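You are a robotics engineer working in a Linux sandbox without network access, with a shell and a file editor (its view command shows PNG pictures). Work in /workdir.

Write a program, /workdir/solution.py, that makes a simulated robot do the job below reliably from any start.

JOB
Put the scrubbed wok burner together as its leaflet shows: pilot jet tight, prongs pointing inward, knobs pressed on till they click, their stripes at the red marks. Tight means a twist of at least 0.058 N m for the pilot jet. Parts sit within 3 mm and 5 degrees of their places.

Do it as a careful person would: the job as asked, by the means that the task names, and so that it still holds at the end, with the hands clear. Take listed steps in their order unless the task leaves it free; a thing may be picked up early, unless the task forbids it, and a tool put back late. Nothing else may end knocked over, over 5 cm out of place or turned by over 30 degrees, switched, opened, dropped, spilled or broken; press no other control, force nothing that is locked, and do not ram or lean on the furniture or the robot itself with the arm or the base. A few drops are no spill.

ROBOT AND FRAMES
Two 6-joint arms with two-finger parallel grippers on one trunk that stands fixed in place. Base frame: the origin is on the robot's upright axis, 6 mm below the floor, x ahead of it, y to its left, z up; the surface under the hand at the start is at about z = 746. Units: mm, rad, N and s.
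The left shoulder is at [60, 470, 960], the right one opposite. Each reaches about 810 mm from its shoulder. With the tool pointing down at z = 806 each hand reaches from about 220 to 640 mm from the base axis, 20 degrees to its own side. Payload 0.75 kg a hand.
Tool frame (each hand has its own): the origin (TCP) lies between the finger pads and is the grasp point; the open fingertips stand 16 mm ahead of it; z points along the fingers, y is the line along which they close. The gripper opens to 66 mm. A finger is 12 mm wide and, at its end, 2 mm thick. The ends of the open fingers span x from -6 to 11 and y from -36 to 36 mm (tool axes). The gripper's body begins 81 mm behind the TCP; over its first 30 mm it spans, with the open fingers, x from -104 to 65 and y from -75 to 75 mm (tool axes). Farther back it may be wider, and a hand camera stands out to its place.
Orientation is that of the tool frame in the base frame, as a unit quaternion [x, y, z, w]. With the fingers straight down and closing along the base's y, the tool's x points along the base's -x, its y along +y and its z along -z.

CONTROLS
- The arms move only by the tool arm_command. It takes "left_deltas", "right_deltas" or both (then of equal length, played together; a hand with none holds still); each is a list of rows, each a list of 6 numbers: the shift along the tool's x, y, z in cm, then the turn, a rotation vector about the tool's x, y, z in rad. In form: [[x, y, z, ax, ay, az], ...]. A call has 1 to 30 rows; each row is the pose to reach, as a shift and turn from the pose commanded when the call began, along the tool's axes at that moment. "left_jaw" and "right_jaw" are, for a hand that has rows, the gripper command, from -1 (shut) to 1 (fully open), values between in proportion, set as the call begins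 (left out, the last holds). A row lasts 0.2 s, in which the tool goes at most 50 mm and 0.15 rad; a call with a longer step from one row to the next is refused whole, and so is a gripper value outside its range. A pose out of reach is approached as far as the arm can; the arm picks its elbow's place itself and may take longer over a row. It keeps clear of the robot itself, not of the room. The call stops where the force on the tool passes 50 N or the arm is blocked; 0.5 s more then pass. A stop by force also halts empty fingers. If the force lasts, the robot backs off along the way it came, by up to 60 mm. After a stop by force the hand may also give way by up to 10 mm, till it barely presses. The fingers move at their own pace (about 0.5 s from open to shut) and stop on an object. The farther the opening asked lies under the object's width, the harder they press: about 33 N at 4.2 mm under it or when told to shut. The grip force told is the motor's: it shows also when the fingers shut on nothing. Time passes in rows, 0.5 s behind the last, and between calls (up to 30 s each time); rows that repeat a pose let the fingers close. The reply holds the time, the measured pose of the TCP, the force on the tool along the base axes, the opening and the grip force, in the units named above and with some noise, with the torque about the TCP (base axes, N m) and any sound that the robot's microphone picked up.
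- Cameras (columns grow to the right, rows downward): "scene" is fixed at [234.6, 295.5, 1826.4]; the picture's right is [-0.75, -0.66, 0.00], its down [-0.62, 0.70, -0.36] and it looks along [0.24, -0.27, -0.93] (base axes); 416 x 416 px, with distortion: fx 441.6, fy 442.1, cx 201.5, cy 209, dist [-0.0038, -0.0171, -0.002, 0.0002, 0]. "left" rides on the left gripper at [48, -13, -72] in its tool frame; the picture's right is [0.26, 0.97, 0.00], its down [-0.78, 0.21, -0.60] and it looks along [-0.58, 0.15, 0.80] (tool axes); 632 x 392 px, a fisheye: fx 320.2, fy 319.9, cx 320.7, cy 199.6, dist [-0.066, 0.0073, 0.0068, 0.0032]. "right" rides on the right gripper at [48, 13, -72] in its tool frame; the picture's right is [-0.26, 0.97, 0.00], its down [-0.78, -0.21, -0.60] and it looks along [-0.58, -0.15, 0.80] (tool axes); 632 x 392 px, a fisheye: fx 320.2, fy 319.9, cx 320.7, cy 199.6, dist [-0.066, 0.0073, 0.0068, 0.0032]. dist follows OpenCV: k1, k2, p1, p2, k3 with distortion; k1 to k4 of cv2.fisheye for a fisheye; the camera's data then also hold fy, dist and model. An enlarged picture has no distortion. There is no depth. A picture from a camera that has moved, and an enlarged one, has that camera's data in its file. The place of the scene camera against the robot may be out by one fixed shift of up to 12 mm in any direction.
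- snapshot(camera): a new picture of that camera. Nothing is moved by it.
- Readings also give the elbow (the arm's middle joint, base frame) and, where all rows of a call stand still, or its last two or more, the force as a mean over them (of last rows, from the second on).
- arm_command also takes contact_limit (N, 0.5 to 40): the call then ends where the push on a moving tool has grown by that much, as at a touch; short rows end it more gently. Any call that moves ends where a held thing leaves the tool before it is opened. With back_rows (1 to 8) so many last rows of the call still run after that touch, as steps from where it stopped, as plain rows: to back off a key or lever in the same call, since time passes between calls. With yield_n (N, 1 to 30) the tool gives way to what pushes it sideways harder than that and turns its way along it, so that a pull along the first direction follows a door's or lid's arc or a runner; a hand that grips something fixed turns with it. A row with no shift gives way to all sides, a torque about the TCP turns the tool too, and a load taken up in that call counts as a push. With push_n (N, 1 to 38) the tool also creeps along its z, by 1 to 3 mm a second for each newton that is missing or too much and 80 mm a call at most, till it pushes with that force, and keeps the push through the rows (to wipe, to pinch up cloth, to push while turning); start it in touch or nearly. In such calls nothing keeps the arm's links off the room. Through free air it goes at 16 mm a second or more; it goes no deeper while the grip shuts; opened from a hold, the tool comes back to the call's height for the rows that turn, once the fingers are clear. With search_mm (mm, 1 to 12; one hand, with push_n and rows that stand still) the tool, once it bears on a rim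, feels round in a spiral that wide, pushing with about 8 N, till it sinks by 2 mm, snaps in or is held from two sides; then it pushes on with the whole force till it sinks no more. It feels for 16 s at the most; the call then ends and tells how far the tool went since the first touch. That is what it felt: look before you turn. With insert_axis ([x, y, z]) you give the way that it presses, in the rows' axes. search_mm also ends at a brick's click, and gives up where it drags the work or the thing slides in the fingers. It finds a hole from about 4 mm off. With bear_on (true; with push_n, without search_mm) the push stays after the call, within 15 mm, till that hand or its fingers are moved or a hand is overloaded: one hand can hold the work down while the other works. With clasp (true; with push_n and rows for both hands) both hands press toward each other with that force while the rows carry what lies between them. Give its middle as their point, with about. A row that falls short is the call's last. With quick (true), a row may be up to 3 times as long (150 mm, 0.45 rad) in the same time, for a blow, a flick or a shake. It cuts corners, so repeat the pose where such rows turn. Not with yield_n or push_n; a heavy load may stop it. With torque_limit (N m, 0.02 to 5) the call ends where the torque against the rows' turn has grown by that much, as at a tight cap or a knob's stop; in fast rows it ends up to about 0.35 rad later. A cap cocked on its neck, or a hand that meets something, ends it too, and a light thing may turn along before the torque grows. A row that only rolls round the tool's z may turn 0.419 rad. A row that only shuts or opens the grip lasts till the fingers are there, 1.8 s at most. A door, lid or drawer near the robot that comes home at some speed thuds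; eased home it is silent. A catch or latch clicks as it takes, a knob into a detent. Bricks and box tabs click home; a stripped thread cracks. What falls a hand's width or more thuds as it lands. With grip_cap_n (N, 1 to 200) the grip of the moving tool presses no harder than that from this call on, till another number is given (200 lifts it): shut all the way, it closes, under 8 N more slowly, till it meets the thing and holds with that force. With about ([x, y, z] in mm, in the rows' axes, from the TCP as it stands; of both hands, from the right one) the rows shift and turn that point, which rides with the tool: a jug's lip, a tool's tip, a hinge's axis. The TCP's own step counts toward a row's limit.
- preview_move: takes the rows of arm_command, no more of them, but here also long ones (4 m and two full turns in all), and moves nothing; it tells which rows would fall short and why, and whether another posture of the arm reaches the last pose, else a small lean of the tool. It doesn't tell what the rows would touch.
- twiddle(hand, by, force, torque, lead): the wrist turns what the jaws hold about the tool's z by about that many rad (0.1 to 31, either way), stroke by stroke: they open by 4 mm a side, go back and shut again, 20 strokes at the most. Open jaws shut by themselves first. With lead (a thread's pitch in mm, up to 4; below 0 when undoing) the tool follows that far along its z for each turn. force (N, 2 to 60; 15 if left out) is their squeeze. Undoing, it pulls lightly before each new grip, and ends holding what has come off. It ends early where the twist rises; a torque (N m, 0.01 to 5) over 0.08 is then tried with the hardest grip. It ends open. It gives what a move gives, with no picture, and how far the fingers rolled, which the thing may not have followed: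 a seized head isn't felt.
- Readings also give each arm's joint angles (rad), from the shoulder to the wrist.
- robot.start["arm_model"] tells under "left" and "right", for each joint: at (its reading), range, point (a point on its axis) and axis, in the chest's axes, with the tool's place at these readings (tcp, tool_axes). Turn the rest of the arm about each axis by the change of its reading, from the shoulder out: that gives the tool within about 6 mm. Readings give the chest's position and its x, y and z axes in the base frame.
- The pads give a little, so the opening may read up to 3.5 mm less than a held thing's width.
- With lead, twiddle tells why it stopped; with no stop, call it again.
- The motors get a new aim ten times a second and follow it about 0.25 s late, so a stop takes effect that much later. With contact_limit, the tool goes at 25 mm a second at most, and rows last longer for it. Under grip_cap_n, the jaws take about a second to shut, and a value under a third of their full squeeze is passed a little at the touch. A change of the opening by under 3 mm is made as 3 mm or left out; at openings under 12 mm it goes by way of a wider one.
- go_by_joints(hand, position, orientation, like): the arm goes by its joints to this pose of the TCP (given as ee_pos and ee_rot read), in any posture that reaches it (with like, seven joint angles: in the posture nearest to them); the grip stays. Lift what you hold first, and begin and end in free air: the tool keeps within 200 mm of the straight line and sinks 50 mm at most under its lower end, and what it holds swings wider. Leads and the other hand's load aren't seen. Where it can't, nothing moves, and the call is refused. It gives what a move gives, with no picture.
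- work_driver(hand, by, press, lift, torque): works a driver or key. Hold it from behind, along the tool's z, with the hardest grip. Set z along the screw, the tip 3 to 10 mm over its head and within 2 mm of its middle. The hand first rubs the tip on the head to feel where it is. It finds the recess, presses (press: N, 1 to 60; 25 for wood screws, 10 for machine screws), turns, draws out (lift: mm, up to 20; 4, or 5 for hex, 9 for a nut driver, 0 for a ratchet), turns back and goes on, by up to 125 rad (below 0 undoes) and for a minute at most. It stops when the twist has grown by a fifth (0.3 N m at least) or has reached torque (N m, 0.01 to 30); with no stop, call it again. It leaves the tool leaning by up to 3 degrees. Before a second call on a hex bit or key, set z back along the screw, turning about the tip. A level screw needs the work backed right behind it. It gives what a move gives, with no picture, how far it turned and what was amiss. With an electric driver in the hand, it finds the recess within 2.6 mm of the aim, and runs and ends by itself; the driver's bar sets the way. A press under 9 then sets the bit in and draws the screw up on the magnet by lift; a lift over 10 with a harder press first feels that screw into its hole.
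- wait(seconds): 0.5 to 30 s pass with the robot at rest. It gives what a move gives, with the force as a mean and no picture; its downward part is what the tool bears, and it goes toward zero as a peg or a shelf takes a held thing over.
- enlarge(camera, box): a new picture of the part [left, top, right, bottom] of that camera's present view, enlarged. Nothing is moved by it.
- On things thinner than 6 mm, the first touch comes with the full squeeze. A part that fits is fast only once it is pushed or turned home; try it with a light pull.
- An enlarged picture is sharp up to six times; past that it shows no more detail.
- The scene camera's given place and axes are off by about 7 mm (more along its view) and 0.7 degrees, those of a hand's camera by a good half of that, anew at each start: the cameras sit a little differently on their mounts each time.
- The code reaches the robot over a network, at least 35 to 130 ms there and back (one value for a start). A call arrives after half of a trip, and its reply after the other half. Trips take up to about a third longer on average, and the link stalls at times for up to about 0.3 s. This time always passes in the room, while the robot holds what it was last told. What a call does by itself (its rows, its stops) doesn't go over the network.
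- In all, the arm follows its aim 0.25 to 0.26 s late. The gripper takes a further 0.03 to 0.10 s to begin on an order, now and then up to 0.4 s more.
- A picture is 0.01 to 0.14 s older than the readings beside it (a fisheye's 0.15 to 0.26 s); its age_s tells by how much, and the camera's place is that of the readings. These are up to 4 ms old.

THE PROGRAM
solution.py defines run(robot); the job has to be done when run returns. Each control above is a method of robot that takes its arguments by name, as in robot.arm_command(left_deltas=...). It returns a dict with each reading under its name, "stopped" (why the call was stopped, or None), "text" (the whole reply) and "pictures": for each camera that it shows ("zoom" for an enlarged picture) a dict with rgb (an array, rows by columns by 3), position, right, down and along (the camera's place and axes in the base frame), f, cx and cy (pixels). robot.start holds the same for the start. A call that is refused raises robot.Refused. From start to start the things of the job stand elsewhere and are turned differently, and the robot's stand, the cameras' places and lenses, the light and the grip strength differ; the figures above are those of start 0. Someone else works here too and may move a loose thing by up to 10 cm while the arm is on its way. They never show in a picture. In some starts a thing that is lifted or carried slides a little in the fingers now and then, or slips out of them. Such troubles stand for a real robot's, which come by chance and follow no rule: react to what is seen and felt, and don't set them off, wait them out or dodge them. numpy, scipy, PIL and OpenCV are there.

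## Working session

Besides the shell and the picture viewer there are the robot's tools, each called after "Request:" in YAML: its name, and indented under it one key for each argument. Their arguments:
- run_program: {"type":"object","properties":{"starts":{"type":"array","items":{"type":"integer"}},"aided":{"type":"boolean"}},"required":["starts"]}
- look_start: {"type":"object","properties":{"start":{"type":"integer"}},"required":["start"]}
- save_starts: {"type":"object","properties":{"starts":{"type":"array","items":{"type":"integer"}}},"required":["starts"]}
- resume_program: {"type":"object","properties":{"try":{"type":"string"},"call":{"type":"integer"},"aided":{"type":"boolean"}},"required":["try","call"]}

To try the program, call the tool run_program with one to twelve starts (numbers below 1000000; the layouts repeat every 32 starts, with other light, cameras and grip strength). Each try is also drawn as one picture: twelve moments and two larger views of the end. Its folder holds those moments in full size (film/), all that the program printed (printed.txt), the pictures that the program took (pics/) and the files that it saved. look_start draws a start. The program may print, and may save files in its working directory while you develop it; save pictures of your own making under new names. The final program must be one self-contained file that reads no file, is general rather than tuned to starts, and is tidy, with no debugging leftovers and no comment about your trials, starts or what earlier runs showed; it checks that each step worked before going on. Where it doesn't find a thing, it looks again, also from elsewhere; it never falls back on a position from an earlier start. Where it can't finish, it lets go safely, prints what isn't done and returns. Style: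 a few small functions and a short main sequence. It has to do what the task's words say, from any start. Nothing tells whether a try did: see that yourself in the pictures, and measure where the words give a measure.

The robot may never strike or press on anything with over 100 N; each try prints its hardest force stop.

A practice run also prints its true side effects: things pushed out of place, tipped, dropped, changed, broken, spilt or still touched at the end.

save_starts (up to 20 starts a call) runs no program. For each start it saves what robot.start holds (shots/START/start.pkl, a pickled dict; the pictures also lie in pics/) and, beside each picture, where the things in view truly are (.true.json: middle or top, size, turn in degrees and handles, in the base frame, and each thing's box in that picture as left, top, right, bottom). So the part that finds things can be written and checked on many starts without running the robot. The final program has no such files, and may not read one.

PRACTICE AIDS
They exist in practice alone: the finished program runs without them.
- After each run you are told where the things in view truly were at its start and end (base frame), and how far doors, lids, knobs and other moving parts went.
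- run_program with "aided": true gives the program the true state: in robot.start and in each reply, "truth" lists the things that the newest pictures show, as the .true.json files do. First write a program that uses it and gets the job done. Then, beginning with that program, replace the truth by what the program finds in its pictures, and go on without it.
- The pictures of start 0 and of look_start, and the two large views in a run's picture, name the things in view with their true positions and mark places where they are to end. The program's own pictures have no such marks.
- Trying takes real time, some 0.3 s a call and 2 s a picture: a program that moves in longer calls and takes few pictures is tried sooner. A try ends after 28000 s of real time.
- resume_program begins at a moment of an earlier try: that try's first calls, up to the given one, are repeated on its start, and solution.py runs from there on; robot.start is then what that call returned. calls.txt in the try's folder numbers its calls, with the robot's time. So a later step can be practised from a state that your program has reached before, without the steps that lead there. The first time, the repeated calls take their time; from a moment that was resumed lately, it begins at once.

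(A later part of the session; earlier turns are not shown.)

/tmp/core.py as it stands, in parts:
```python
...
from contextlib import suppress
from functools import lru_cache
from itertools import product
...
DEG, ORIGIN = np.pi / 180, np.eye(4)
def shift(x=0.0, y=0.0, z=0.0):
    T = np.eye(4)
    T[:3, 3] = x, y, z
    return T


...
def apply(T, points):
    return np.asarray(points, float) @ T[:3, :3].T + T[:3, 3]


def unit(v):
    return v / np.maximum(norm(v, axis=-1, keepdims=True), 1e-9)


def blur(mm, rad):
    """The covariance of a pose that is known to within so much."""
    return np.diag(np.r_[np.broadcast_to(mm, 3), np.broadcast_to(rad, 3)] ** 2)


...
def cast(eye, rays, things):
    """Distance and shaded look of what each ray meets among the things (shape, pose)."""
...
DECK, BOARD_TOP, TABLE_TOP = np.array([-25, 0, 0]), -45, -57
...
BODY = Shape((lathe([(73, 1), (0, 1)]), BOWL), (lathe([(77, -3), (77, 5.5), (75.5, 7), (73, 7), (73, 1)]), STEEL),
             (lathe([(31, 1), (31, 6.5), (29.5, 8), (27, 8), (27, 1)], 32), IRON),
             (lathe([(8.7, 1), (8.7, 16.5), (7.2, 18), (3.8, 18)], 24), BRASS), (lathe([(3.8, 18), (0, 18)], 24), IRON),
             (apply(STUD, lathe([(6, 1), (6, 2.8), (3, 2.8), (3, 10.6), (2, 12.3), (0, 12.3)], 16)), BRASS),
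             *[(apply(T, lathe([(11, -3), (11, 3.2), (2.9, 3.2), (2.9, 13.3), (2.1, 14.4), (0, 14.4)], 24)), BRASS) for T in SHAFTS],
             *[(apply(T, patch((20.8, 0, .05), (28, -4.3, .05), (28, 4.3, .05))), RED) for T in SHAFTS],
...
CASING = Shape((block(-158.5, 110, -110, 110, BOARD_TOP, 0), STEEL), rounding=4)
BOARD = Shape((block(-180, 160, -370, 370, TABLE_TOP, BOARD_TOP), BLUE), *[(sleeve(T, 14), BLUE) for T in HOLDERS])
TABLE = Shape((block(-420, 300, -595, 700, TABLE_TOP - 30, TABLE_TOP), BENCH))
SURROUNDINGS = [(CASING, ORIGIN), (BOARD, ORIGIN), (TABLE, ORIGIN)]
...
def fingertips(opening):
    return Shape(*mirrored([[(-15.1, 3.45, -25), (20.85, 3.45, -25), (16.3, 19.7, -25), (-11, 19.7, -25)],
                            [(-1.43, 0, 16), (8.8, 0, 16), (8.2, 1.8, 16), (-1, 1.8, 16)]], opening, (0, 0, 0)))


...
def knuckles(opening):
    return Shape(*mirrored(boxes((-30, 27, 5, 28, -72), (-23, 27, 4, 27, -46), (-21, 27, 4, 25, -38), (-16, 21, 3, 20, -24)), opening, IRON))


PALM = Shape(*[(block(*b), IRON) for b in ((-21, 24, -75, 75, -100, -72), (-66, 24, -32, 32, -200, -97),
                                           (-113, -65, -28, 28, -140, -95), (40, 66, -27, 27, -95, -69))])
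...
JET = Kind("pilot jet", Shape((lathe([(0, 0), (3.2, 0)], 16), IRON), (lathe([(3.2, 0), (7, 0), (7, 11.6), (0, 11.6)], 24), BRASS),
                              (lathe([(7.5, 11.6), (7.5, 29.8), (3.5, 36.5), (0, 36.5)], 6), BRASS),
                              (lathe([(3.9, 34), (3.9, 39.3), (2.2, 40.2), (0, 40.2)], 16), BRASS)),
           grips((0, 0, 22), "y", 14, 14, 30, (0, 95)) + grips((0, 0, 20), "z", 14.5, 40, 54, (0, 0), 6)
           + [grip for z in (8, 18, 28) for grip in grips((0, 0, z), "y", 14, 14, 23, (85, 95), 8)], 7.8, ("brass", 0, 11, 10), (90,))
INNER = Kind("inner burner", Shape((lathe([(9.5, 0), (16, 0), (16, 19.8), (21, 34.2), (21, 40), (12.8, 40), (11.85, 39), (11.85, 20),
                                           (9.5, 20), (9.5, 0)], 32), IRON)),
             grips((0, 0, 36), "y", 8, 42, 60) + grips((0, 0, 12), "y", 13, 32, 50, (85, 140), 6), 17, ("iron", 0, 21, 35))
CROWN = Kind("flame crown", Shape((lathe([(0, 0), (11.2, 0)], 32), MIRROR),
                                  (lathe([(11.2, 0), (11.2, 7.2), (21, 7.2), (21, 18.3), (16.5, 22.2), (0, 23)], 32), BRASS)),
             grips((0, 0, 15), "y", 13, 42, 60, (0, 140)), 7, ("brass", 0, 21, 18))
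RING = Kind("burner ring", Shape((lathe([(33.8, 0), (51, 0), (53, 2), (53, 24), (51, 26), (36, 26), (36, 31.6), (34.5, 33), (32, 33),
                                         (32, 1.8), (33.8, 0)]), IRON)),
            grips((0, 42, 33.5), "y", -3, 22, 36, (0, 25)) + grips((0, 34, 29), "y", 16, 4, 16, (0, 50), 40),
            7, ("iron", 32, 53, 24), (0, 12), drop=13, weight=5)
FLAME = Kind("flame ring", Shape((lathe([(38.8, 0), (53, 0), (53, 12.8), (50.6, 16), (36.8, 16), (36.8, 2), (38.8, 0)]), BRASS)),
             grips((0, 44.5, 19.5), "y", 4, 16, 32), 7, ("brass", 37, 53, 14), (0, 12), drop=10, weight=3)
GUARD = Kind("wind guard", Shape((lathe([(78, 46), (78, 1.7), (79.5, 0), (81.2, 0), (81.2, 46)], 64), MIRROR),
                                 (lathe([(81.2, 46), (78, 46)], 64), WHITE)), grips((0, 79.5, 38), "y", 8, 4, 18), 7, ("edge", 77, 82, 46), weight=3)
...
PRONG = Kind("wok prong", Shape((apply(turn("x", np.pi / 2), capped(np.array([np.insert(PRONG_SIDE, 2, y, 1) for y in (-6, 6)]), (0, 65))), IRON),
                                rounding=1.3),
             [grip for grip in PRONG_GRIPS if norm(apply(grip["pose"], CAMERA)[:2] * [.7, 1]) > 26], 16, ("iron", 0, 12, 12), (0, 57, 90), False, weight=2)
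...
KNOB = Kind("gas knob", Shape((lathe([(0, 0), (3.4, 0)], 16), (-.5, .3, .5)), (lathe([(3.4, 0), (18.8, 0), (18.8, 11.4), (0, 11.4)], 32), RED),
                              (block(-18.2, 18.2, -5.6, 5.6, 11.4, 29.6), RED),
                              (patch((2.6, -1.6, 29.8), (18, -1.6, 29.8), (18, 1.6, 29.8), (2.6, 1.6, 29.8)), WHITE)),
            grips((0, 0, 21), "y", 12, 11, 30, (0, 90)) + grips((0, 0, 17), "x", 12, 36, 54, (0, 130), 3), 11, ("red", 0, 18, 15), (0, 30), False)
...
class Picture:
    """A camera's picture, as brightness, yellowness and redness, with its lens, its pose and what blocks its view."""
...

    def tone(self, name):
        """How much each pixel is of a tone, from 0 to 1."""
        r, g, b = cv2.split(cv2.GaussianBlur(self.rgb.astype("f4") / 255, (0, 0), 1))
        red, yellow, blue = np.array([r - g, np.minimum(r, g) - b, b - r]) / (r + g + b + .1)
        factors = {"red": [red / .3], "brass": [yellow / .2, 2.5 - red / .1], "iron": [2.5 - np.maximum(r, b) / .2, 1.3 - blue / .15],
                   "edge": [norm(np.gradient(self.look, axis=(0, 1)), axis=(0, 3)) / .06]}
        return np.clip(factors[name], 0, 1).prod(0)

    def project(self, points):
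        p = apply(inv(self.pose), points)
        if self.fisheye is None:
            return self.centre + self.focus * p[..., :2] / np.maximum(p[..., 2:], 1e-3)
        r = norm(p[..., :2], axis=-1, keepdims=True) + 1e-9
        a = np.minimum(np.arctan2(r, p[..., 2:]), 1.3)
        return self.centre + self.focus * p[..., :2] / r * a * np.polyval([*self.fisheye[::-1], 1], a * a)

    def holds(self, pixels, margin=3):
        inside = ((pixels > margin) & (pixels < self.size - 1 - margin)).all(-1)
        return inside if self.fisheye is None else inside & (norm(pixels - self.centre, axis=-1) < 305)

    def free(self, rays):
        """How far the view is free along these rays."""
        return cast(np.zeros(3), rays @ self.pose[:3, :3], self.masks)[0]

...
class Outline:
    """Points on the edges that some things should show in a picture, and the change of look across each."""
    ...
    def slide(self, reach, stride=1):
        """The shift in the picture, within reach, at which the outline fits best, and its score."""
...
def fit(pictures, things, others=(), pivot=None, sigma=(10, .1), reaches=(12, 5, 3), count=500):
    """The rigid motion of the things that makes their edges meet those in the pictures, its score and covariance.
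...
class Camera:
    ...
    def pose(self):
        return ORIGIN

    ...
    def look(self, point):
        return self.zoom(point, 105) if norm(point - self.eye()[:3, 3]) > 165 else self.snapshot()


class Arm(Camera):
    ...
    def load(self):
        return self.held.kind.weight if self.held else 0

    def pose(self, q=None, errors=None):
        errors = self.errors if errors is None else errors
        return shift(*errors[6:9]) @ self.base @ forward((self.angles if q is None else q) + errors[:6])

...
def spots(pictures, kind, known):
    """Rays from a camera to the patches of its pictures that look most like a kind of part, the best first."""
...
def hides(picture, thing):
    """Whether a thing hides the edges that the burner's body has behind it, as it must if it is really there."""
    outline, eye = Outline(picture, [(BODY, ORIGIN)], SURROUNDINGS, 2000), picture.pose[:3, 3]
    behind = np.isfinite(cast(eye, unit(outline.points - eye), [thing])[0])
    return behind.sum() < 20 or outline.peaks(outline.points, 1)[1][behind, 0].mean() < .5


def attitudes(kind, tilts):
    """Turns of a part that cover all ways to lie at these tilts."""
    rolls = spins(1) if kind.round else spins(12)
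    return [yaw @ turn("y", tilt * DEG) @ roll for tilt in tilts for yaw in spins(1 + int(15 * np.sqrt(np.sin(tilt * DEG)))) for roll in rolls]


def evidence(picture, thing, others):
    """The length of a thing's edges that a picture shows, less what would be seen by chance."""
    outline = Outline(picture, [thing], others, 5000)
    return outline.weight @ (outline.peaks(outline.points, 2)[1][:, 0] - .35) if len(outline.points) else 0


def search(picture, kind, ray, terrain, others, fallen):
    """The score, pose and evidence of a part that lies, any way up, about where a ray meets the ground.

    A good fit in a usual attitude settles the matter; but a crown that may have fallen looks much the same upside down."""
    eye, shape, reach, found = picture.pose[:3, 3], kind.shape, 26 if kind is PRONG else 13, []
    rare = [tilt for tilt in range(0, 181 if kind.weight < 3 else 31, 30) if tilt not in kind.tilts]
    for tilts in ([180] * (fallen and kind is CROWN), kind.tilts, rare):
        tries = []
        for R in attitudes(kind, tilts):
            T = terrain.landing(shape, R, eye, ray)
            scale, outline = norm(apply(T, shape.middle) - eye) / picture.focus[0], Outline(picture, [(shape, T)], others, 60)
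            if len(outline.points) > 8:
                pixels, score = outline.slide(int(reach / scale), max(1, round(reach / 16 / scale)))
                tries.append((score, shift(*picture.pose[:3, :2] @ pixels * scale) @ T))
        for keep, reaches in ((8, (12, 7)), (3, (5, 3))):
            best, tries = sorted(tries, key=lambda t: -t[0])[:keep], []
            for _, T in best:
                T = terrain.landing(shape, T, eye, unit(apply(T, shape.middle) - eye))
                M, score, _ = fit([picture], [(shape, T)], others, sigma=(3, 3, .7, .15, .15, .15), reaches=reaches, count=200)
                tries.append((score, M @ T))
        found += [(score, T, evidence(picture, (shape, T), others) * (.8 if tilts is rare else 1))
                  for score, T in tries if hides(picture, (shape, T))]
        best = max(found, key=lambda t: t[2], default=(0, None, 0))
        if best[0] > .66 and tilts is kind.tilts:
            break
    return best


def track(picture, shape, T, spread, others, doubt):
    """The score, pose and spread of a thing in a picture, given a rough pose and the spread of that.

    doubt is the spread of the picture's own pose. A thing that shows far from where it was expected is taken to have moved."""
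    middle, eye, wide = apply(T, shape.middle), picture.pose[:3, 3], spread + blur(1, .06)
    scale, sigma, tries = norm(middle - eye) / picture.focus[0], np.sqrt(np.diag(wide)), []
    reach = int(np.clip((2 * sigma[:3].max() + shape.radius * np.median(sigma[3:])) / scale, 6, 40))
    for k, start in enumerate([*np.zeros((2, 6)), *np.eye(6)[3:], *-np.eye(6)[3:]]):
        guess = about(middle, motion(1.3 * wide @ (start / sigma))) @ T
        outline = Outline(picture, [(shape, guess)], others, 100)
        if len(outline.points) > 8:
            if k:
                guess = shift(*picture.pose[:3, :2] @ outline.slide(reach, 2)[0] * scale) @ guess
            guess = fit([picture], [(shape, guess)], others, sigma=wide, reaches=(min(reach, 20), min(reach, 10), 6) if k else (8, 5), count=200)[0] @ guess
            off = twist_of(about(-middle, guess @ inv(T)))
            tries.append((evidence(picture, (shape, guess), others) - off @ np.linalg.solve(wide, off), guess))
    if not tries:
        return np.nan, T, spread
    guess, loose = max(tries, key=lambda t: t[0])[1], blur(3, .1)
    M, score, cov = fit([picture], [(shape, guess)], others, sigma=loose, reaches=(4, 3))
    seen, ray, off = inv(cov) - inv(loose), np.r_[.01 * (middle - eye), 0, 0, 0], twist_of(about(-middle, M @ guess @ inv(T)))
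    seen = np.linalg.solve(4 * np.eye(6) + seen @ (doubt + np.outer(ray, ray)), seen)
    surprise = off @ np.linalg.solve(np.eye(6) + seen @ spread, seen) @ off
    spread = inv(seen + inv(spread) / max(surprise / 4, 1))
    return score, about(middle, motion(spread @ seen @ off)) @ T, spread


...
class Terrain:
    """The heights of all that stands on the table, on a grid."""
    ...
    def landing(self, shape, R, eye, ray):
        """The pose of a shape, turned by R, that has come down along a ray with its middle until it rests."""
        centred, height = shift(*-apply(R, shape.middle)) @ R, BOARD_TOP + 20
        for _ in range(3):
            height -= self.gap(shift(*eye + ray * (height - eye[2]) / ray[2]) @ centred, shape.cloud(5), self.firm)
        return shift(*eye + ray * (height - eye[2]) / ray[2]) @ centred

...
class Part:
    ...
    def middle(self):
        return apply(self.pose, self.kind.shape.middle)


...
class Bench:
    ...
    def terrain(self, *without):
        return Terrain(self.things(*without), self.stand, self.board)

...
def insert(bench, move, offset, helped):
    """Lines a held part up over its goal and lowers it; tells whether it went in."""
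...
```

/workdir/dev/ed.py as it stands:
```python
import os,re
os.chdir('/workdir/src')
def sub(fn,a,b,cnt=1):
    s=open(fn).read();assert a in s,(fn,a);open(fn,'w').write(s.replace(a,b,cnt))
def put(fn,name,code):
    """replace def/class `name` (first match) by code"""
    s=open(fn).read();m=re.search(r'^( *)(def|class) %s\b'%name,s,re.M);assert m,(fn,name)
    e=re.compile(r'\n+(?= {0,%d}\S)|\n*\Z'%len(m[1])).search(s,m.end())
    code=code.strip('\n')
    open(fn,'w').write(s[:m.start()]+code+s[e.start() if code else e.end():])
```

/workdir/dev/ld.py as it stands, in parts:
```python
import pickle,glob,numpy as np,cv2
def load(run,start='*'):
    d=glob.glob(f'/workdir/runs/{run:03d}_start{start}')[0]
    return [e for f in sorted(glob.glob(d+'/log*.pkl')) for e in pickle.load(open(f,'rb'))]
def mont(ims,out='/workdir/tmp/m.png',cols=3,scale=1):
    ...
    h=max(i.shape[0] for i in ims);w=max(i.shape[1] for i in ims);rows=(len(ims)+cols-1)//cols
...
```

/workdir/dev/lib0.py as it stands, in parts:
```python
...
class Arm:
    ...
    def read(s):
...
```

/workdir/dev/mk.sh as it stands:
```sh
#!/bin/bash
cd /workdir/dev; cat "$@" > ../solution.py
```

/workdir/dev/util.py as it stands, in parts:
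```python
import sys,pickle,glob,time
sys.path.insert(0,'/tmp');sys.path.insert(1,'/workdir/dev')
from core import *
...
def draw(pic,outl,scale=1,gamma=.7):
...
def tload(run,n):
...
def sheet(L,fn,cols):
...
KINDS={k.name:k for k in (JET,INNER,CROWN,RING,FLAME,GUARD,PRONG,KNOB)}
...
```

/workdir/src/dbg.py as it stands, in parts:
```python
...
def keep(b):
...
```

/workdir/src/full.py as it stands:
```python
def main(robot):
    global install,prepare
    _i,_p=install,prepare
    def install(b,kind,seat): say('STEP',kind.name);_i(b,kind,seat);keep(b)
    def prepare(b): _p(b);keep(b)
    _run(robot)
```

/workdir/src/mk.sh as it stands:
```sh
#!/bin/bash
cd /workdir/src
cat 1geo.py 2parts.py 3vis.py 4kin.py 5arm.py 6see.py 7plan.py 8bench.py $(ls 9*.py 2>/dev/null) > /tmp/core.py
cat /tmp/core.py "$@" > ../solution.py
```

View /workdir/tmp/b.png

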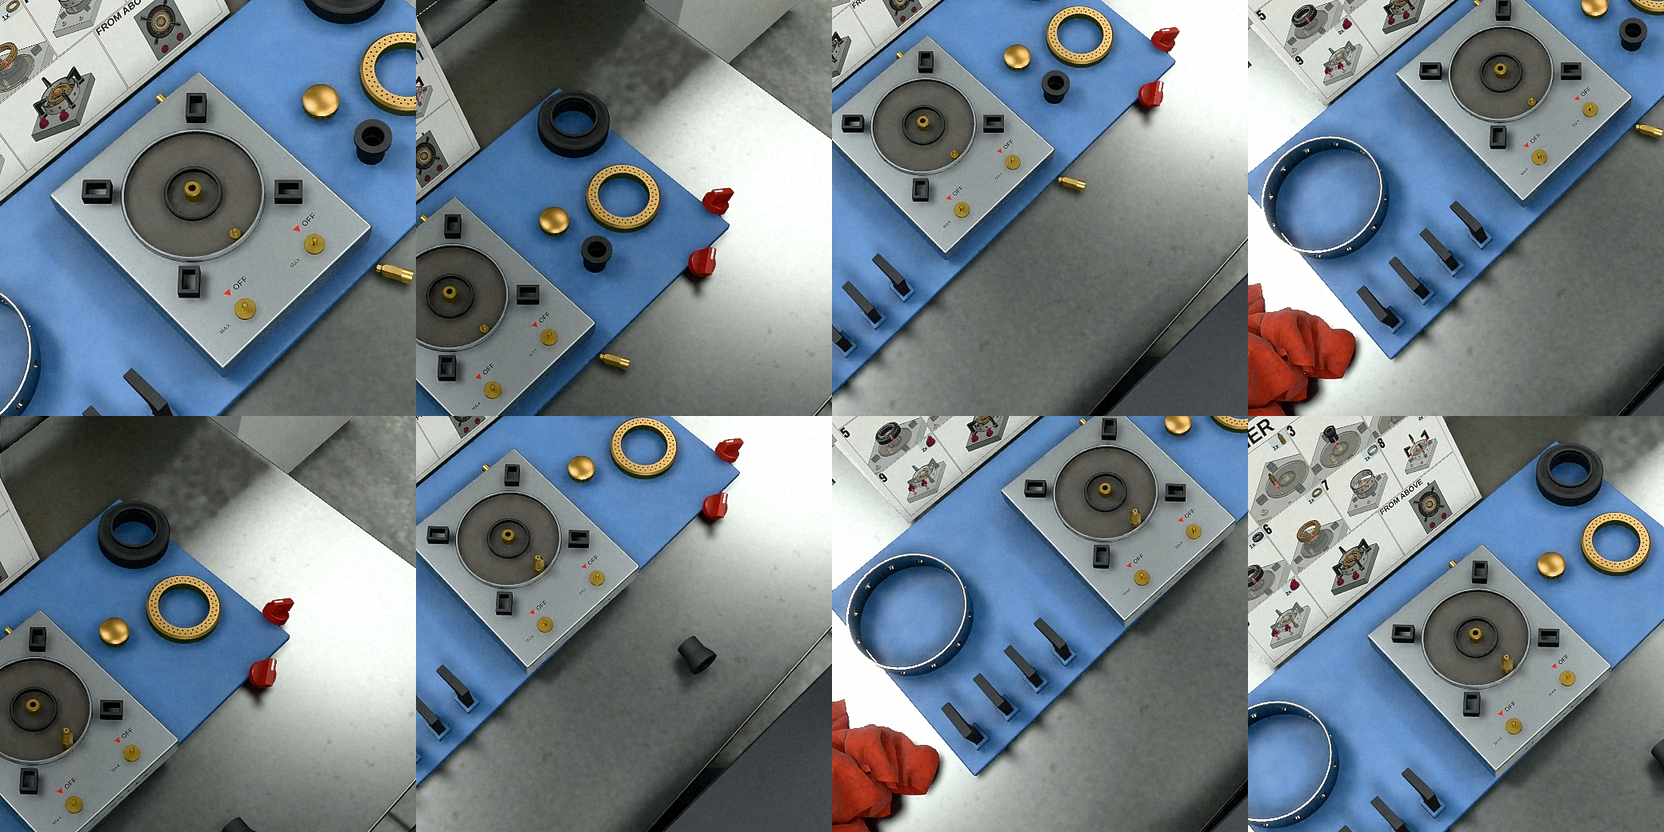

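```bash
cd /workdir; src/mk.sh dbg.py full.py; cat > dev/s30.py <<'E'
from util import *
from PIL import Image
D='/workdir/runs/041_start30/'
k=pickle.load(open(D+'k0395.pkl','rb'))
def pic(n,pose):
    j=json.load(open(D+'pics/%03d_zoom.json'%n));j['rgb']=np.array(Image.open(D+'pics/%03d_zoom.png'%n).convert('RGB'));return Picture(j,pose)
V=[pic(n,k['scene']) for n in range(387,391)]
kinds=[PRONG]*4+[GUARD, FLAME, RING, KNOB, KNOB, CROWN, INNER, JET]
known=[(K.shape,p[0]) for K,p in zip(kinds,k['parts']) if p[0] is not None and K is not INNER]
for K,p in zip(kinds,k['parts']): print(K.name,None if p[0] is None else p[0][:3,3])
eye=k['scene'][:3,3]
for r in spots(V,INNER,known): print(eye+r*(-40-eye[2])/r[2])
t=V[1].tone('iron');px=V[1].project([-298,-82,-40]).astype(int);print(px,t[px[1],px[0]],V[1].rgb[px[1],px[0]])
cv2.imwrite('/workdir/tmp/b.png',np.hstack([v.tone('iron')*255 for v in V]))
E
cd dev; OMP_NUM_THREADS=1 python3 s30.py
```

```text
wok prong [-126.89  195.64  -45.  ]
wok prong [-128.15  247.62  -45.  ]
wok prong [-129.42  299.61  -45.  ]
wok prong [-130.68  351.59  -45.  ]
wind guard [ 58.04 314.72 -44.47]
flame ring [ -14.97 -270.87  -44.24]
burner ring [ 122.55 -307.59  -44.54]
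gas knob [-110.8  -359.58  -47.67]
gas knob [-158.15 -277.08  -48.2 ]
flame crown [  23.34 -170.31  -44.68]
inner burner None
pilot jet [-64.    0.    4.5]
[-175.03 -241.34  -40.  ]
[-173.     16.35  -40.  ]
[  21.79 -572.07  -40.  ]
[-63.43 -79.01 -40.  ]
[ 86.72 -81.04 -40.  ]
[-63.43  65.05 -40.  ]
[  78.6  -529.46  -40.  ]
[ 84.69  65.05 -40.  ]
[-175.03  -40.46  -40.  ]
[-284.6   -50.61  -40.  ]
[-181.12   87.37  -40.  ]
[-390.11  138.1   -40.  ]
[-179.09  166.5   -40.  ]
[-388.08  223.32  -40.  ]
[-173.    -93.22  -40.  ]
[-418.51 -245.4   -40.  ]
[-179.09   54.91  -40.  ]
[-177.06  227.38  -40.  ]
[  76.58 -492.94  -40.  ]
[  70.49 -428.01  -40.  ]
[ 198.32 -253.51  -40.  ]
[-333.29    4.18  -40.  ]
[ 115.13 -531.49  -40.  ]
[-233.87  -46.55  -40.  ]
[-177.06  276.07  -40.  ]
[-14.73  46.79 -40.  ]
[ 66.43 -26.26 -40.  ]
[-39.08  12.3  -40.  ]
[-304.89   48.82  -40.  ]
[-337.35 -154.09  -40.  ]
[-315.03 -131.77  -40.  ]
[  -0.53 -292.06  -40.  ]
[-308.95  223.32  -40.  ]
[-321.12  292.31  -40.  ]
[ 21.79 -66.84 -40.  ]
[-173. -148.  -40.]
[-278.51   63.02  -40.  ]
[-237.93  105.63  -40.  ]
[ 15.7   20.41 -40.  ]
[ -59.37 -574.1   -40.  ]
[-177.06  328.83  -40.  ]
[-168.94  328.83  -40.  ]
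[-175.03  328.83  -40.  ]
[-173.    328.83  -40.  ]
[-170.97  328.83  -40.  ]
[-41.11 -40.46 -40.  ]
[-14.73 -12.05 -40.  ]
[-418.51 -143.94  -40.  ]
[-420.54 -143.94  -40.  ]
[ -24.88 -565.99  -40.  ]
[ -24.88 -612.65  -40.  ]
[ -24.88 -610.63  -40.  ]
[-394.17   65.05  -40.  ]
[-128.36 -574.1   -40.  ]
[-122.27   48.82  -40.  ]
[279 236] 1.0 [52 54 54][ WARN:0@0.745] global loadsave.cpp:1063 imwrite_ Unsupported depth image for selected encoder is fallbacked to CV_8U.
```

View /workdir/tmp/b.png

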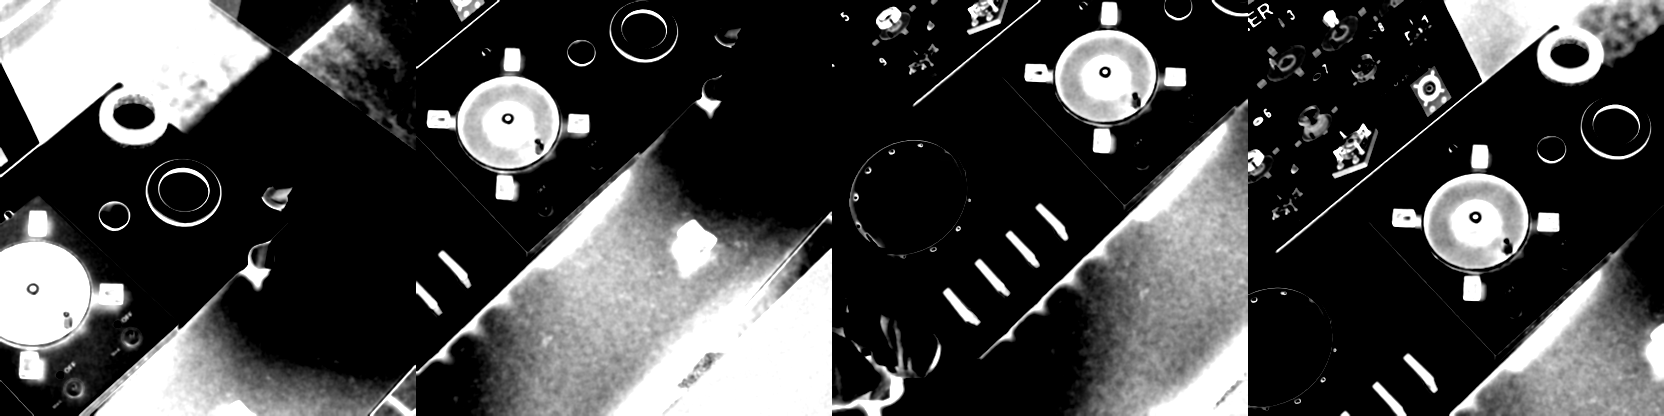

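```bash
cd /workdir; cat > /tmp/e.py <<'E'
import sys;sys.path.insert(0,'/workdir/dev')
from ed import *
put('6see.py','spots','''
def likeness(pictures, kind, points):
    """How much the patch about each point of a grid looks like a kind of part in some pictures."""
    (tone, inner, outer, _), match = kind.spot, np.zeros(points.shape[:2])
    r = norm(np.mgrid[-outer - 10:outer + 11:2, -outer - 10:outer + 11:2], axis=0)
    on, around = (r >= inner) & (r <= outer), (r > inner - 10) & (r < outer + 10) & ((r < inner - 2) | (r > outer + 2))
    for picture in pictures:
        pixels = picture.project(points)
        toned = cv2.remap(picture.tone(tone), pixels.astype("f4"), None, cv2.INTER_LINEAR, borderMode=cv2.BORDER_REPLICATE)
        match = np.maximum(match, cv2.filter2D(toned, -1, on / on.sum() - around / around.sum()) * picture.holds(pixels, 15))
    return match


def spots(pictures, kind, known, earlier):
    """Rays from a camera to the patches of its pictures that look most like a kind of part, and did not in earlier pictures."""
    height, eye = kind.spot[3], pictures[0].pose[:3, 3]
    x, y = np.meshgrid(np.arange(-420, 280, 2), np.arange(-600, 376, 2), indexing="ij")
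    points = np.stack([x, y, np.full(x.shape, BOARD_TOP + height)], 2)
    match, stale = likeness(pictures, kind, points), cv2.dilate(likeness(earlier, kind, points), np.ones((7, 7)))
    peaks = (match == cv2.dilate(match, np.ones((19, 19)))) & (match > .1) & ((x < 160) | (abs(y) > 230))
    rays = unit(points[peaks] + [0, 0, min(kind.shape.middle[2] - height, 0)] - eye)
    rank = (match - .75 * np.minimum(match, stale))[peaks] * np.where(np.isinf(cast(eye, rays, SURROUNDINGS[:1])[0]), 1, .6)
    rays = rays[np.argsort(-rank)]
    return rays[np.isinf(cast(eye, rays, known)[0]) & np.isinf(pictures[0].free(rays))]
''')
E
python3 /tmp/e.py; src/mk.sh dbg.py full.py; cat >> dev/s30.py <<'E'
E
cat > dev/s30.py <<'E'
from util import *
from PIL import Image
import core
D='/workdir/runs/041_start30/'
k=pickle.load(open(D+'k0395.pkl','rb'));k0=pickle.load(open(D+'k0056.pkl','rb'))
def pic(n,pose,nm='zoom'):
    j=json.load(open(D+'pics/%03d_%s.json'%(n,nm)));j['rgb']=np.array(Image.open(D+'pics/%03d_%s.png'%(n,nm)).convert('RGB'));return Picture(j,pose)
V=[pic(n,k['scene']) for n in range(387,391)]
E=[pic(n,p) for n in range(12,16) for p in (k['scene'],k0['scene'])]
kinds=[PRONG]*4+[GUARD, FLAME, RING, KNOB, KNOB, CROWN, INNER, JET]
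known=[(K.shape,p[0]) for K,p in zip(kinds,k['parts']) if p[0] is not None and K is not INNER]
eye=k['scene'][:3,3]
for r in spots(V,INNER,known,E)[:6]: print(eye+r*(-40-eye[2])/r[2])
p,d=tload('041_start30',332)
z=pic(375,p.pose);z.masks=p.masks
st=k['arms'][0]['base']@inv(k['arms'][0]['shoulder'])
ter=Terrain(known,st,k['board']);e=p.pose[:3,3]
oth=[(BODY, ORIGIN), (CASING, ORIGIN), (BOARD, k['board']), (TABLE, k['board']), *known]
s,T,l=search(z,INNER,unit(np.array([-298,-82,-39])-e),ter,oth,True)
print(s,apply(T,INNER.shape.middle),np.degrees(np.arccos(T[2,2])),l)
L=[draw(z,[Outline(z,[(INNER.shape,T)],oth)])]
s,T,sp=track(z,INNER.shape,T,blur((4,4,2),.1),oth,blur(.7,.004));print(s,apply(T,INNER.shape.middle),np.degrees(np.arccos(T[2,2])))
L+=[draw(z,[Outline(z,[(INNER.shape,T)],oth)])]
sheet(L,'/workdir/tmp/b.png',2)
E
cd dev; OMP_NUM_THREADS=1 python3 s30.py
```

```text
[-418.51 -245.4   -40.  ]
[-292.71  -74.95  -40.  ]
[-181.12   87.37  -40.  ]
[-175.03 -241.34  -40.  ]
[-315.03  -42.49  -40.  ]
[-177.06   12.3   -40.  ]
0.7021269135404319 [-298.81  -80.43  -37.3 ] 81.1027315033269 77.23631928754021
0.8033560010447951 [-298.66  -80.53  -37.54] 82.34899410210606
```

View /workdir/tmp/b.png

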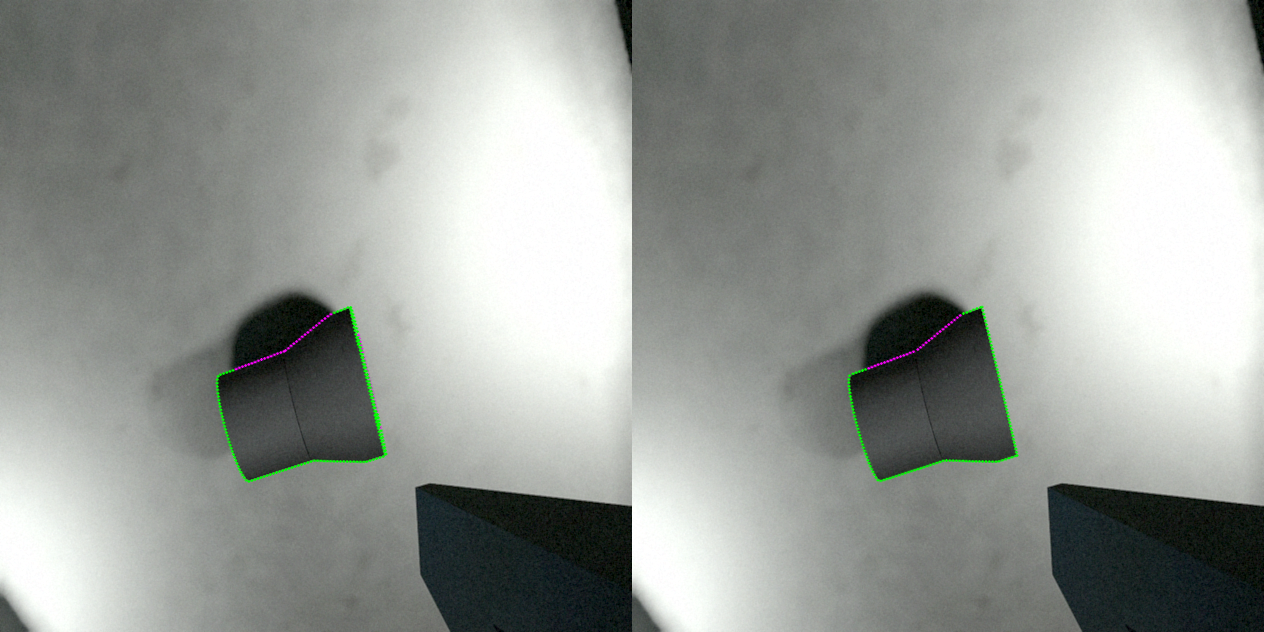

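```bash
cd /workdir; cat > dev/s31.py <<'E'
exec(open('s30.py').read().split("s,T,l=search")[0].replace('for r in spots','#'))
import inspect as I_
src=open('/tmp/core.py').read();a=src.index('def search(');b=src.index('def track(');code=src[a:b]
for nm,c in (('old',code),('new',code.replace('(3, (5, 3))','(3, (10, 5, 3))')),('new2',code.replace('(3, (5, 3))','(3, (10, 5, 3))').replace('(3, 3, .7,','(3, 3, 1.5,'))):
    exec(c,core.__dict__);r=[];t=time.time()
    for dx in (-12,0,12):
        for dy in (-12,0,12): r.append(core.search(z,INNER,unit(np.array([-298+dx,-82+dy,-39])-e),ter,oth,True)[0])
    print(nm,np.array(r),time.time()-t)
E
cd dev; OMP_NUM_THREADS=1 python3 s31.py
```

```text
old [0.21 0.43 0.44 0.8  0.7  0.43 0.2  0.28 0.8 ] 6.291409015655518
new [0.22 0.49 0.49 0.81 0.8  0.5  0.2  0.27 0.73] 6.564484119415283
new2 [0.23 0.48 0.45 0.73 0.73 0.5  0.21 0.28 0.8 ] 7.141468048095703
```

```bash
cd /workdir; ls runs | while read d; do n=$(ls runs/$d/pics 2>/dev/null | wc -l); [ $n -gt 10 ] && echo -n "$d "; done; echo; df -h /workdir | tail -1; cat > dev/sset.py <<'E'
from util import *
from PIL import Image
import os
kinds=[PRONG]*4+[GUARD, FLAME, RING, KNOB, KNOB, CROWN, INNER, JET]
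out=[]
for D in sorted(glob.glob('/workdir/runs/03[6-9]*')+glob.glob('/workdir/runs/04*')):
    files=sorted(glob.glob(D+'/pics/*.png'),key=lambda f:int(os.path.basename(f).split('_')[0]))[3:]
    calls=[int(l.split()[0]) for l in open(D+'/calls.txt') if l.split()[-1] in('enlarge','snapshot')]
    if not files: continue
    if len(files)!=len(calls): print(D,len(files),len(calls))
    F=dict(zip(calls,files));K=sorted(int(os.path.basename(f)[1:5]) for f in glob.glob(D+'/k*.pkl'));Tn=sorted(int(os.path.basename(f)[1:5]) for f in glob.glob(D+'/t*.pkl'))
    if not K: continue
    for l in open(D+'/log.txt'):
        m=re.match(r'\[(\d+)\] +search (\w+ \w+) (\S+) \[(.*?)\] t(\d+) truth\[(.*)\] t(\d+)',l)
        if not m or norm(np.array(m[6].split(),float))>30 or int(m[1]) not in F: continue
        n=int(m[1]);j=json.load(open(F[n][:-3]+'json'));kn=max([k for k in K if k<n],default=K[0]);k=pickle.load(open(D+'/k%04d.pkl'%kn,'rb'))
        hand=Image.open(F[n]).width>500
        if hand:
            tn=max([t for t in Tn if t<n],default=None)
            if tn is None or norm(np.array(json.load(open(F[tn][:-3]+'json'))['position'])-j['position'])>1: continue
            d=pickle.load(open(D+'/t%04d.pkl'%tn,'rb'));pose=d['pose'];masks=(d['op'],d['masks'])
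        else: pose=k['scene'];masks=None
        at=np.array(m[4].split(),float)
        known=[(Kd.name,p[0]) for Kd,p in zip(kinds,k['parts']) if p[0] is not None and not (Kd.name==m[2] and (Kd not in(PRONG,KNOB) or norm(p[0][:3,3]-at)<30 or p[2] is None and p[0][2,3]>-30))]
        out.append(dict(run=os.path.basename(D),n=n,file=F[n],j=j,pose=pose,masks=masks,kind=m[2],score=float(m[3]),tilt=int(m[7]),known=known,stand=k['arms'][0]['base']@inv(k['arms'][0]['shoulder']),board=k.get('board',ORIGIN),hand=hand,first=n<K[0]))
pickle.dump(out,open('/workdir/tmp/sset.pkl','wb'))
from collections import Counter
print(Counter((o['kind'],o['hand'],o['first']) for o in out))
for o in out:
    if not o['first']: print(o['run'],o['n'],o['kind'],o['hand'],o['score'],o['tilt'],end=' | ')
E
cd dev; OMP_NUM_THREADS=1 python3 sset.py
```

```text
012_start1 014_start24 014_start3 015_start11 015_start13 015_start17 015_start2 015_start29 015_start30 015_start9 016_start1 017_start1 019_start1 020_start1 022_start1 022_start5 023_start1 024_start1 025_start1 028_start1 029_start1 039_start11 039_start12 039_start14 039_start15 039_start24 039_start27 039_start3 039_start9 040_start14 040_start15 040_start16 040_start17 040_start18 040_start24 040_start27 040_start9 041_start15 041_start19 041_start21 041_start22 041_start23 041_start25 041_start26 041_start28 041_start30 041_start9 
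/dev/vda        252G  7.9G   74G  10% /
Counter({('gas knob', False, True): 52, ('burner ring', False, True): 29, ('wind guard', False, True): 26, ('flame ring', False, True): 26, ('flame crown', False, True): 26, ('inner burner', False, True): 26, ('pilot jet', False, True): 26, ('wok prong', True, False): 10, ('pilot jet', True, False): 5, ('burner ring', False, False): 4, ('inner burner', False, False): 4, ('burner ring', True, False): 3, ('inner burner', True, False): 2, ('flame crown', False, False): 2, ('flame ring', False, False): 1, ('gas knob', False, False): 1, ('flame crown', True, False): 1})
039_start12 448 burner ring False 0.17 0 | 039_start15 308 inner burner False 0.72 0 | 039_start15 471 burner ring False 0.48 13 | 039_start15 481 burner ring True 0.49 13 | 039_start15 494 burner ring False 0.48 13 | 039_start15 526 burner ring True 0.74 13 | 039_start24 239 inner burner False 0.95 0 | 039_start24 844 wok prong True 0.45 56 | 039_start24 845 wok prong True 0.45 56 | 039_start24 915 wok prong True 0.52 56 | 039_start24 916 wok prong True 0.61 56 | 039_start24 926 wok prong True 0.29 56 | 039_start24 969 wok prong True 0.52 56 | 039_start24 1004 wok prong True 0.53 56 | 039_start24 1005 wok prong True 0.69 56 | 039_start24 1010 wok prong True 0.46 56 | 039_start24 1012 wok prong True 0.43 56 | 039_start3 435 flame ring False 0.89 0 | 039_start9 244 pilot jet True 0.37 90 | 039_start9 248 pilot jet True 0.23 90 | 039_start9 249 pilot jet True 0.67 90 | 039_start9 272 pilot jet True 0.59 90 | 039_start9 275 pilot jet True 0.62 90 | 040_start14 891 gas knob False 0.86 0 | 040_start15 283 inner burner False 0.75 0 | 040_start17 381 inner burner True 0.7 82 | 041_start15 270 inner burner False 0.77 0 | 041_start15 440 burner ring False 0.48 13 | 041_start15 450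 burner ring True 0.77 13 | 041_start21 266 flame crown False 0.9 0 | 041_start23 289 flame crown True 0.89 0 | 041_start28 422 flame crown False 0.85 0 | 041_start30 334 inner burner True 0.42 82 | 
```

```bash
cd /workdir; cp -r src tmp/src_bak8; cat > /tmp/e.py <<'E'
import sys;sys.path.insert(0,'/workdir/dev')
from ed import *
sub('1geo.py','from functools','from copy import copy\nfrom functools')
sub('3vis.py','''    def tone(self, name):''','''    def shrunk(self, factor):
        """The same picture with fewer pixels."""
        small = copy(self)
        small.look = cv2.GaussianBlur(cv2.resize(self.look, None, fx=factor, fy=factor, interpolation=cv2.INTER_AREA), (0, 0), .6)
        small.focus, small.centre, small.size = self.focus * factor, (self.centre + .5) * factor - .5, np.array(small.look.shape[1::-1])
        return small

    def tone(self, name):''')
E
python3 /tmp/e.py; src/mk.sh dbg.py full.py
cat > dev/sev.py <<'E'
from util import *
from PIL import Image
import core
from multiprocessing import Pool
S=pickle.load(open('/workdir/tmp/sset.pkl','rb'))
S=[o for o in S if not o['first']]+[o for o in S if o['first']][::5]
OLD=core.search
def make(px=22,keep=(10,4),r1=(6,4,3),r2=(10,5,3),sz=1.2):
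  def search(picture, kind, ray, terrain, others, fallen):
    eye, shape, reach, found = picture.pose[:3, 3], kind.shape, 26 if kind is PRONG else 14, []
    rare = [tilt for tilt in range(0, 181 if kind.weight < 3 else 31, 30) if tilt not in kind.tilts]
    scale = np.sqrt(shape.radius / px)
    small = picture.shrunk(min((BOARD_TOP - eye[2]) / ray[2] / picture.focus[0] / scale, 1))
    for tilts in ([180] * (fallen and kind is CROWN), kind.tilts, rare):
        tries = []
        for R in attitudes(kind, tilts):
            T = terrain.landing(shape, R, eye, ray)
            scale, outline = norm(apply(T, shape.middle) - eye) / small.focus[0], Outline(small, [(shape, T)], others, 60)
            if len(outline.points) > 8:
                pixels, score = outline.slide(int(reach / scale))
                tries.append((score, shift(*picture.pose[:3, :2] @ pixels * scale) @ T))
        for view, k, reaches in ((small, keep[0], r1), (picture, keep[1], r2)):
            best, tries = sorted(tries, key=lambda t: -t[0])[:k], []
            for _, T in best:
                T = terrain.landing(shape, T, eye, unit(apply(T, shape.middle) - eye))
                M, score, _ = fit([view], [(shape, T)], others, sigma=(3, 3, sz, .15, .15, .15), reaches=reaches, count=200)
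                tries.append((score, M @ T))
        found += [(score, T, evidence(picture, (shape, T), others) * (.8 if tilts is rare else 1))
                  for score, T in tries if hides(picture, (shape, T))]
        best = max(found, key=lambda t: t[2], default=(0, None, 0))
        if best[0] > .66 and tilts is kind.tilts:
            break
    return best
  return search
VAR=eval(sys.argv[1])
def one(o):
    j=dict(o['j'],rgb=np.array(Image.open(o['file']).convert('RGB')));p=Picture(j,o['pose'])
    if o['masks']: p.masks=list(zip([s for x in o['masks'][0] for s in (fingertips(round(x)),knuckles(round(x)),PALM)],o['masks'][1]))
    known=[(KINDS[k].shape,T) for k,T in o['known']];ter=Terrain(known,o['stand'],o['board']);oth=[(BODY, ORIGIN), (CASING, ORIGIN), (BOARD, o['board']), (TABLE, o['board']), *known]
    ray=p.pose[:3,:3]@unit(np.r_[(p.size/2-p.centre)/p.focus,1]);e=p.pose[:3,3];c=ray*(-40-e[2])/ray[2];R=[]
    for f in VAR:
        t=time.process_time();r=[f(p,KINDS[o['kind']],unit(c+d),ter,oth,False) for d in ((0,0,0),(6,5,0),(-5,-6,0))]
        R.append(([x[0] for x in r],[x[2] for x in r],[-1 if x[1] is None else np.degrees(np.arccos(min(1,x[1][2,2]))) for x in r],[time.process_time()-t]*3))
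    return R
with Pool(2) as P: R=np.array(P.map(one,S,1))
np.set_printoptions(precision=2)
for o,r in zip(S,R):
    if r[:,1].min()<.8*r[:,1].max(): print(o['run'],o['n'],o['kind'][-5:],'H' if o['hand'] else 's',o['tilt'],*[' '.join('%.2f/%.0f'%(a,b) for a,b in zip(v[0],v[2]))+' |' for v in r])
best=R[:,:,1].max((1,2));print('good',(R[:,:,1]>.8*best[:,None,None]).mean((0,2)),'score',R[:,:,0].mean((0,2)),'>.58',(R[:,:,0]>.58).mean((0,2)),'tiltok',(abs(R[:,:,2]-np.array([o['tilt'] for o in S])[:,None,None])<12).mean((0,2)),'time',R[:,:,3].mean((0,2))/3)
E
cd dev; time OMP_NUM_THREADS=1 python3 sev.py "[OLD,make(22),make(50)]"
```

```text
Still running in the background as job /tmp/bash_jobs.1000/0c57a40b108d (pid 11317).
```

```bash
cat /tmp/bash_jobs.1000/0c57a40b108d/stdout | cut -c1-150; tail -4 /tmp/bash_jobs.1000/0c57a40b108d/stderr
```

```text
039_start12 448  ring s 0 0.15/36 0.12/37 0.18/9 | 0.14/34 0.12/33 0.17/36 | 0.15/37 0.12/35 0.17/31 |
039_start15 471  ring s 13 0.47/16 0.51/13 0.49/13 | 0.46/20 0.46/20 0.46/20 | 0.46/19 0.48/17 0.48/17 |
039_start15 526  ring H 13 0.10/31 0.16/42 0.08/29 | 0.09/31 0.18/43 0.09/31 | 0.10/32 0.17/41 0.11/31 |
039_start24 844 prong H 56 0.46/56 0.41/94 0.47/56 | 0.42/59 0.41/59 0.42/59 | 0.46/55 0.46/56 0.45/56 |
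039_start24 845 prong H 56 0.82/57 0.46/57 0.82/57 | 0.82/57 0.40/62 0.82/57 | 0.82/57 0.46/56 0.82/57 |
039_start24 915 prong H 56 0.26/35 0.12/30 0.36/86 | 0.24/115 0.14/30 0.34/87 | 0.20/89 0.13/29 0.26/87 |
039_start24 916 prong H 56 0.14/31 0.09/31 0.24/118 | 0.11/146 0.13/54 0.28/92 | 0.15/31 0.09/28 0.23/94 |
039_start24 926 prong H 56 0.29/120 0.30/154 0.29/120 | 0.33/139 0.33/139 0.38/41 | 0.30/143 0.27/148 0.38/41 |
039_start24 969 prong H 56 0.20/35 0.14/119 0.26/94 | 0.14/90 0.08/53 0.24/35 | 0.19/92 0.13/92 0.24/95 |
039_start24 1004 prong H 56 0.22/119 0.11/31 0.28/95 | 0.22/36 0.15/118 0.27/120 | 0.21/117 0.07/61 0.27/95 |
039_start24 1005 prong H 56 0.13/92 0.09/56 0.23/91 | 0.18/118 0.08/56 0.26/116 | 0.09/29 0.13/55 0.25/116 |
039_start24 1010 prong H 56 0.46/61 0.47/61 0.69/57 | 0.74/56 0.64/57 0.69/57 | 0.51/56 0.46/61 0.69/57 |
039_start24 1012 prong H 56 0.69/57 0.69/57 0.44/57 | 0.69/57 0.69/57 0.43/96 | 0.62/57 0.62/57 0.43/57 |
039_start9 248 t jet H 90 0.21/57 0.27/118 0.00/-1 | 0.23/59 0.34/54 0.00/-1 | 0.23/59 0.24/119 0.00/-1 |
039_start9 249 t jet H 90 0.67/87 0.67/87 0.44/121 | 0.67/87 0.67/88 0.67/87 | 0.67/88 0.67/87 0.67/88 |
040_start17 381 urner H 82 0.49/82 0.47/49 0.70/81 | 0.70/81 0.71/81 0.71/81 | 0.70/81 0.70/81 0.70/81 |
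041_start15 440  ring s 13 0.48/12 0.49/17 0.48/12 | 0.45/20 0.45/20 0.47/20 | 0.46/19 0.50/16 0.48/16 |
041_start15 450  ring H 13 0.34/10 0.59/14 0.22/31 | 0.70/13 0.79/14 0.46/13 | 0.56/13 0.79/14 0.38/11 |
041_start30 334 urner H 82 0.19/117 0.22/124 0.18/66 | 0.19/118 0.23/64 0.19/116 | 0.45/82 0.26/122 0.18/65 |
039_start11 14 guard s 0 0.11/36 0.19/38 0.11/36 | 0.10/28 0.21/34 0.10/24 | 0.11/35 0.19/35 0.10/25 |
039_start14 23  knob s 23 0.87/24 0.57/30 0.87/24 | 0.87/24 0.58/29 0.87/24 | 0.87/24 0.58/30 0.87/24 |
039_start15 15  ring s 0 0.71/1 0.72/1 0.67/1 | 0.46/5 0.50/5 0.51/4 | 0.53/4 0.56/2 0.49/5 |
039_start9 17  knob s 34 0.71/28 0.84/34 0.71/28 | 0.84/34 0.84/34 0.84/34 | 0.85/34 0.85/34 0.85/34 |
040_start18 23 t jet s 90 0.61/93 0.56/93 0.71/93 | 0.56/93 0.60/93 0.59/92 | 0.72/93 0.61/92 0.70/92 |
040_start24 18  knob s 0 0.84/1 0.84/1 0.46/31 | 0.84/1 0.84/1 0.84/1 | 0.84/1 0.84/1 0.84/1 |
040_start9 17  knob s 34 0.72/28 0.84/34 0.72/28 | 0.84/34 0.84/34 0.84/34 | 0.85/34 0.85/34 0.85/34 |
041_start15 14 guard s 0 0.27/29 0.32/19 0.21/31 | 0.28/26 0.51/10 0.22/28 | 0.26/28 0.31/25 0.24/30 |
041_start22 14 guard s 0 0.27/29 0.29/28 0.23/31 | 0.30/18 0.51/10 0.21/32 | 0.28/27 0.31/23 0.24/30 |
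041_start23 22 t jet s 90 0.68/93 0.68/93 0.68/93 | 0.68/93 0.68/93 0.67/93 | 0.87/96 0.87/96 0.67/93 |
041_start30 14 guard s 0 0.05/30 0.06/33 0.07/33 | 0.08/34 0.08/32 0.08/34 | 0.09/34 0.06/33 0.07/32 |
041_start9 21 t jet s 90 0.73/90 0.51/33 0.73/90 | 0.73/91 0.49/80 0.71/91 | 0.72/91 0.59/95 0.71/91 |
good [0.69 0.78 0.77] score [0.65 0.66 0.66] >.58 [0.68 0.7  0.7 ] tiltok [0.78 0.81 0.82] time [2.01 2.47 4.13]

real	16m51.388s
user	32m47.459s
sys	0m2.646s
```

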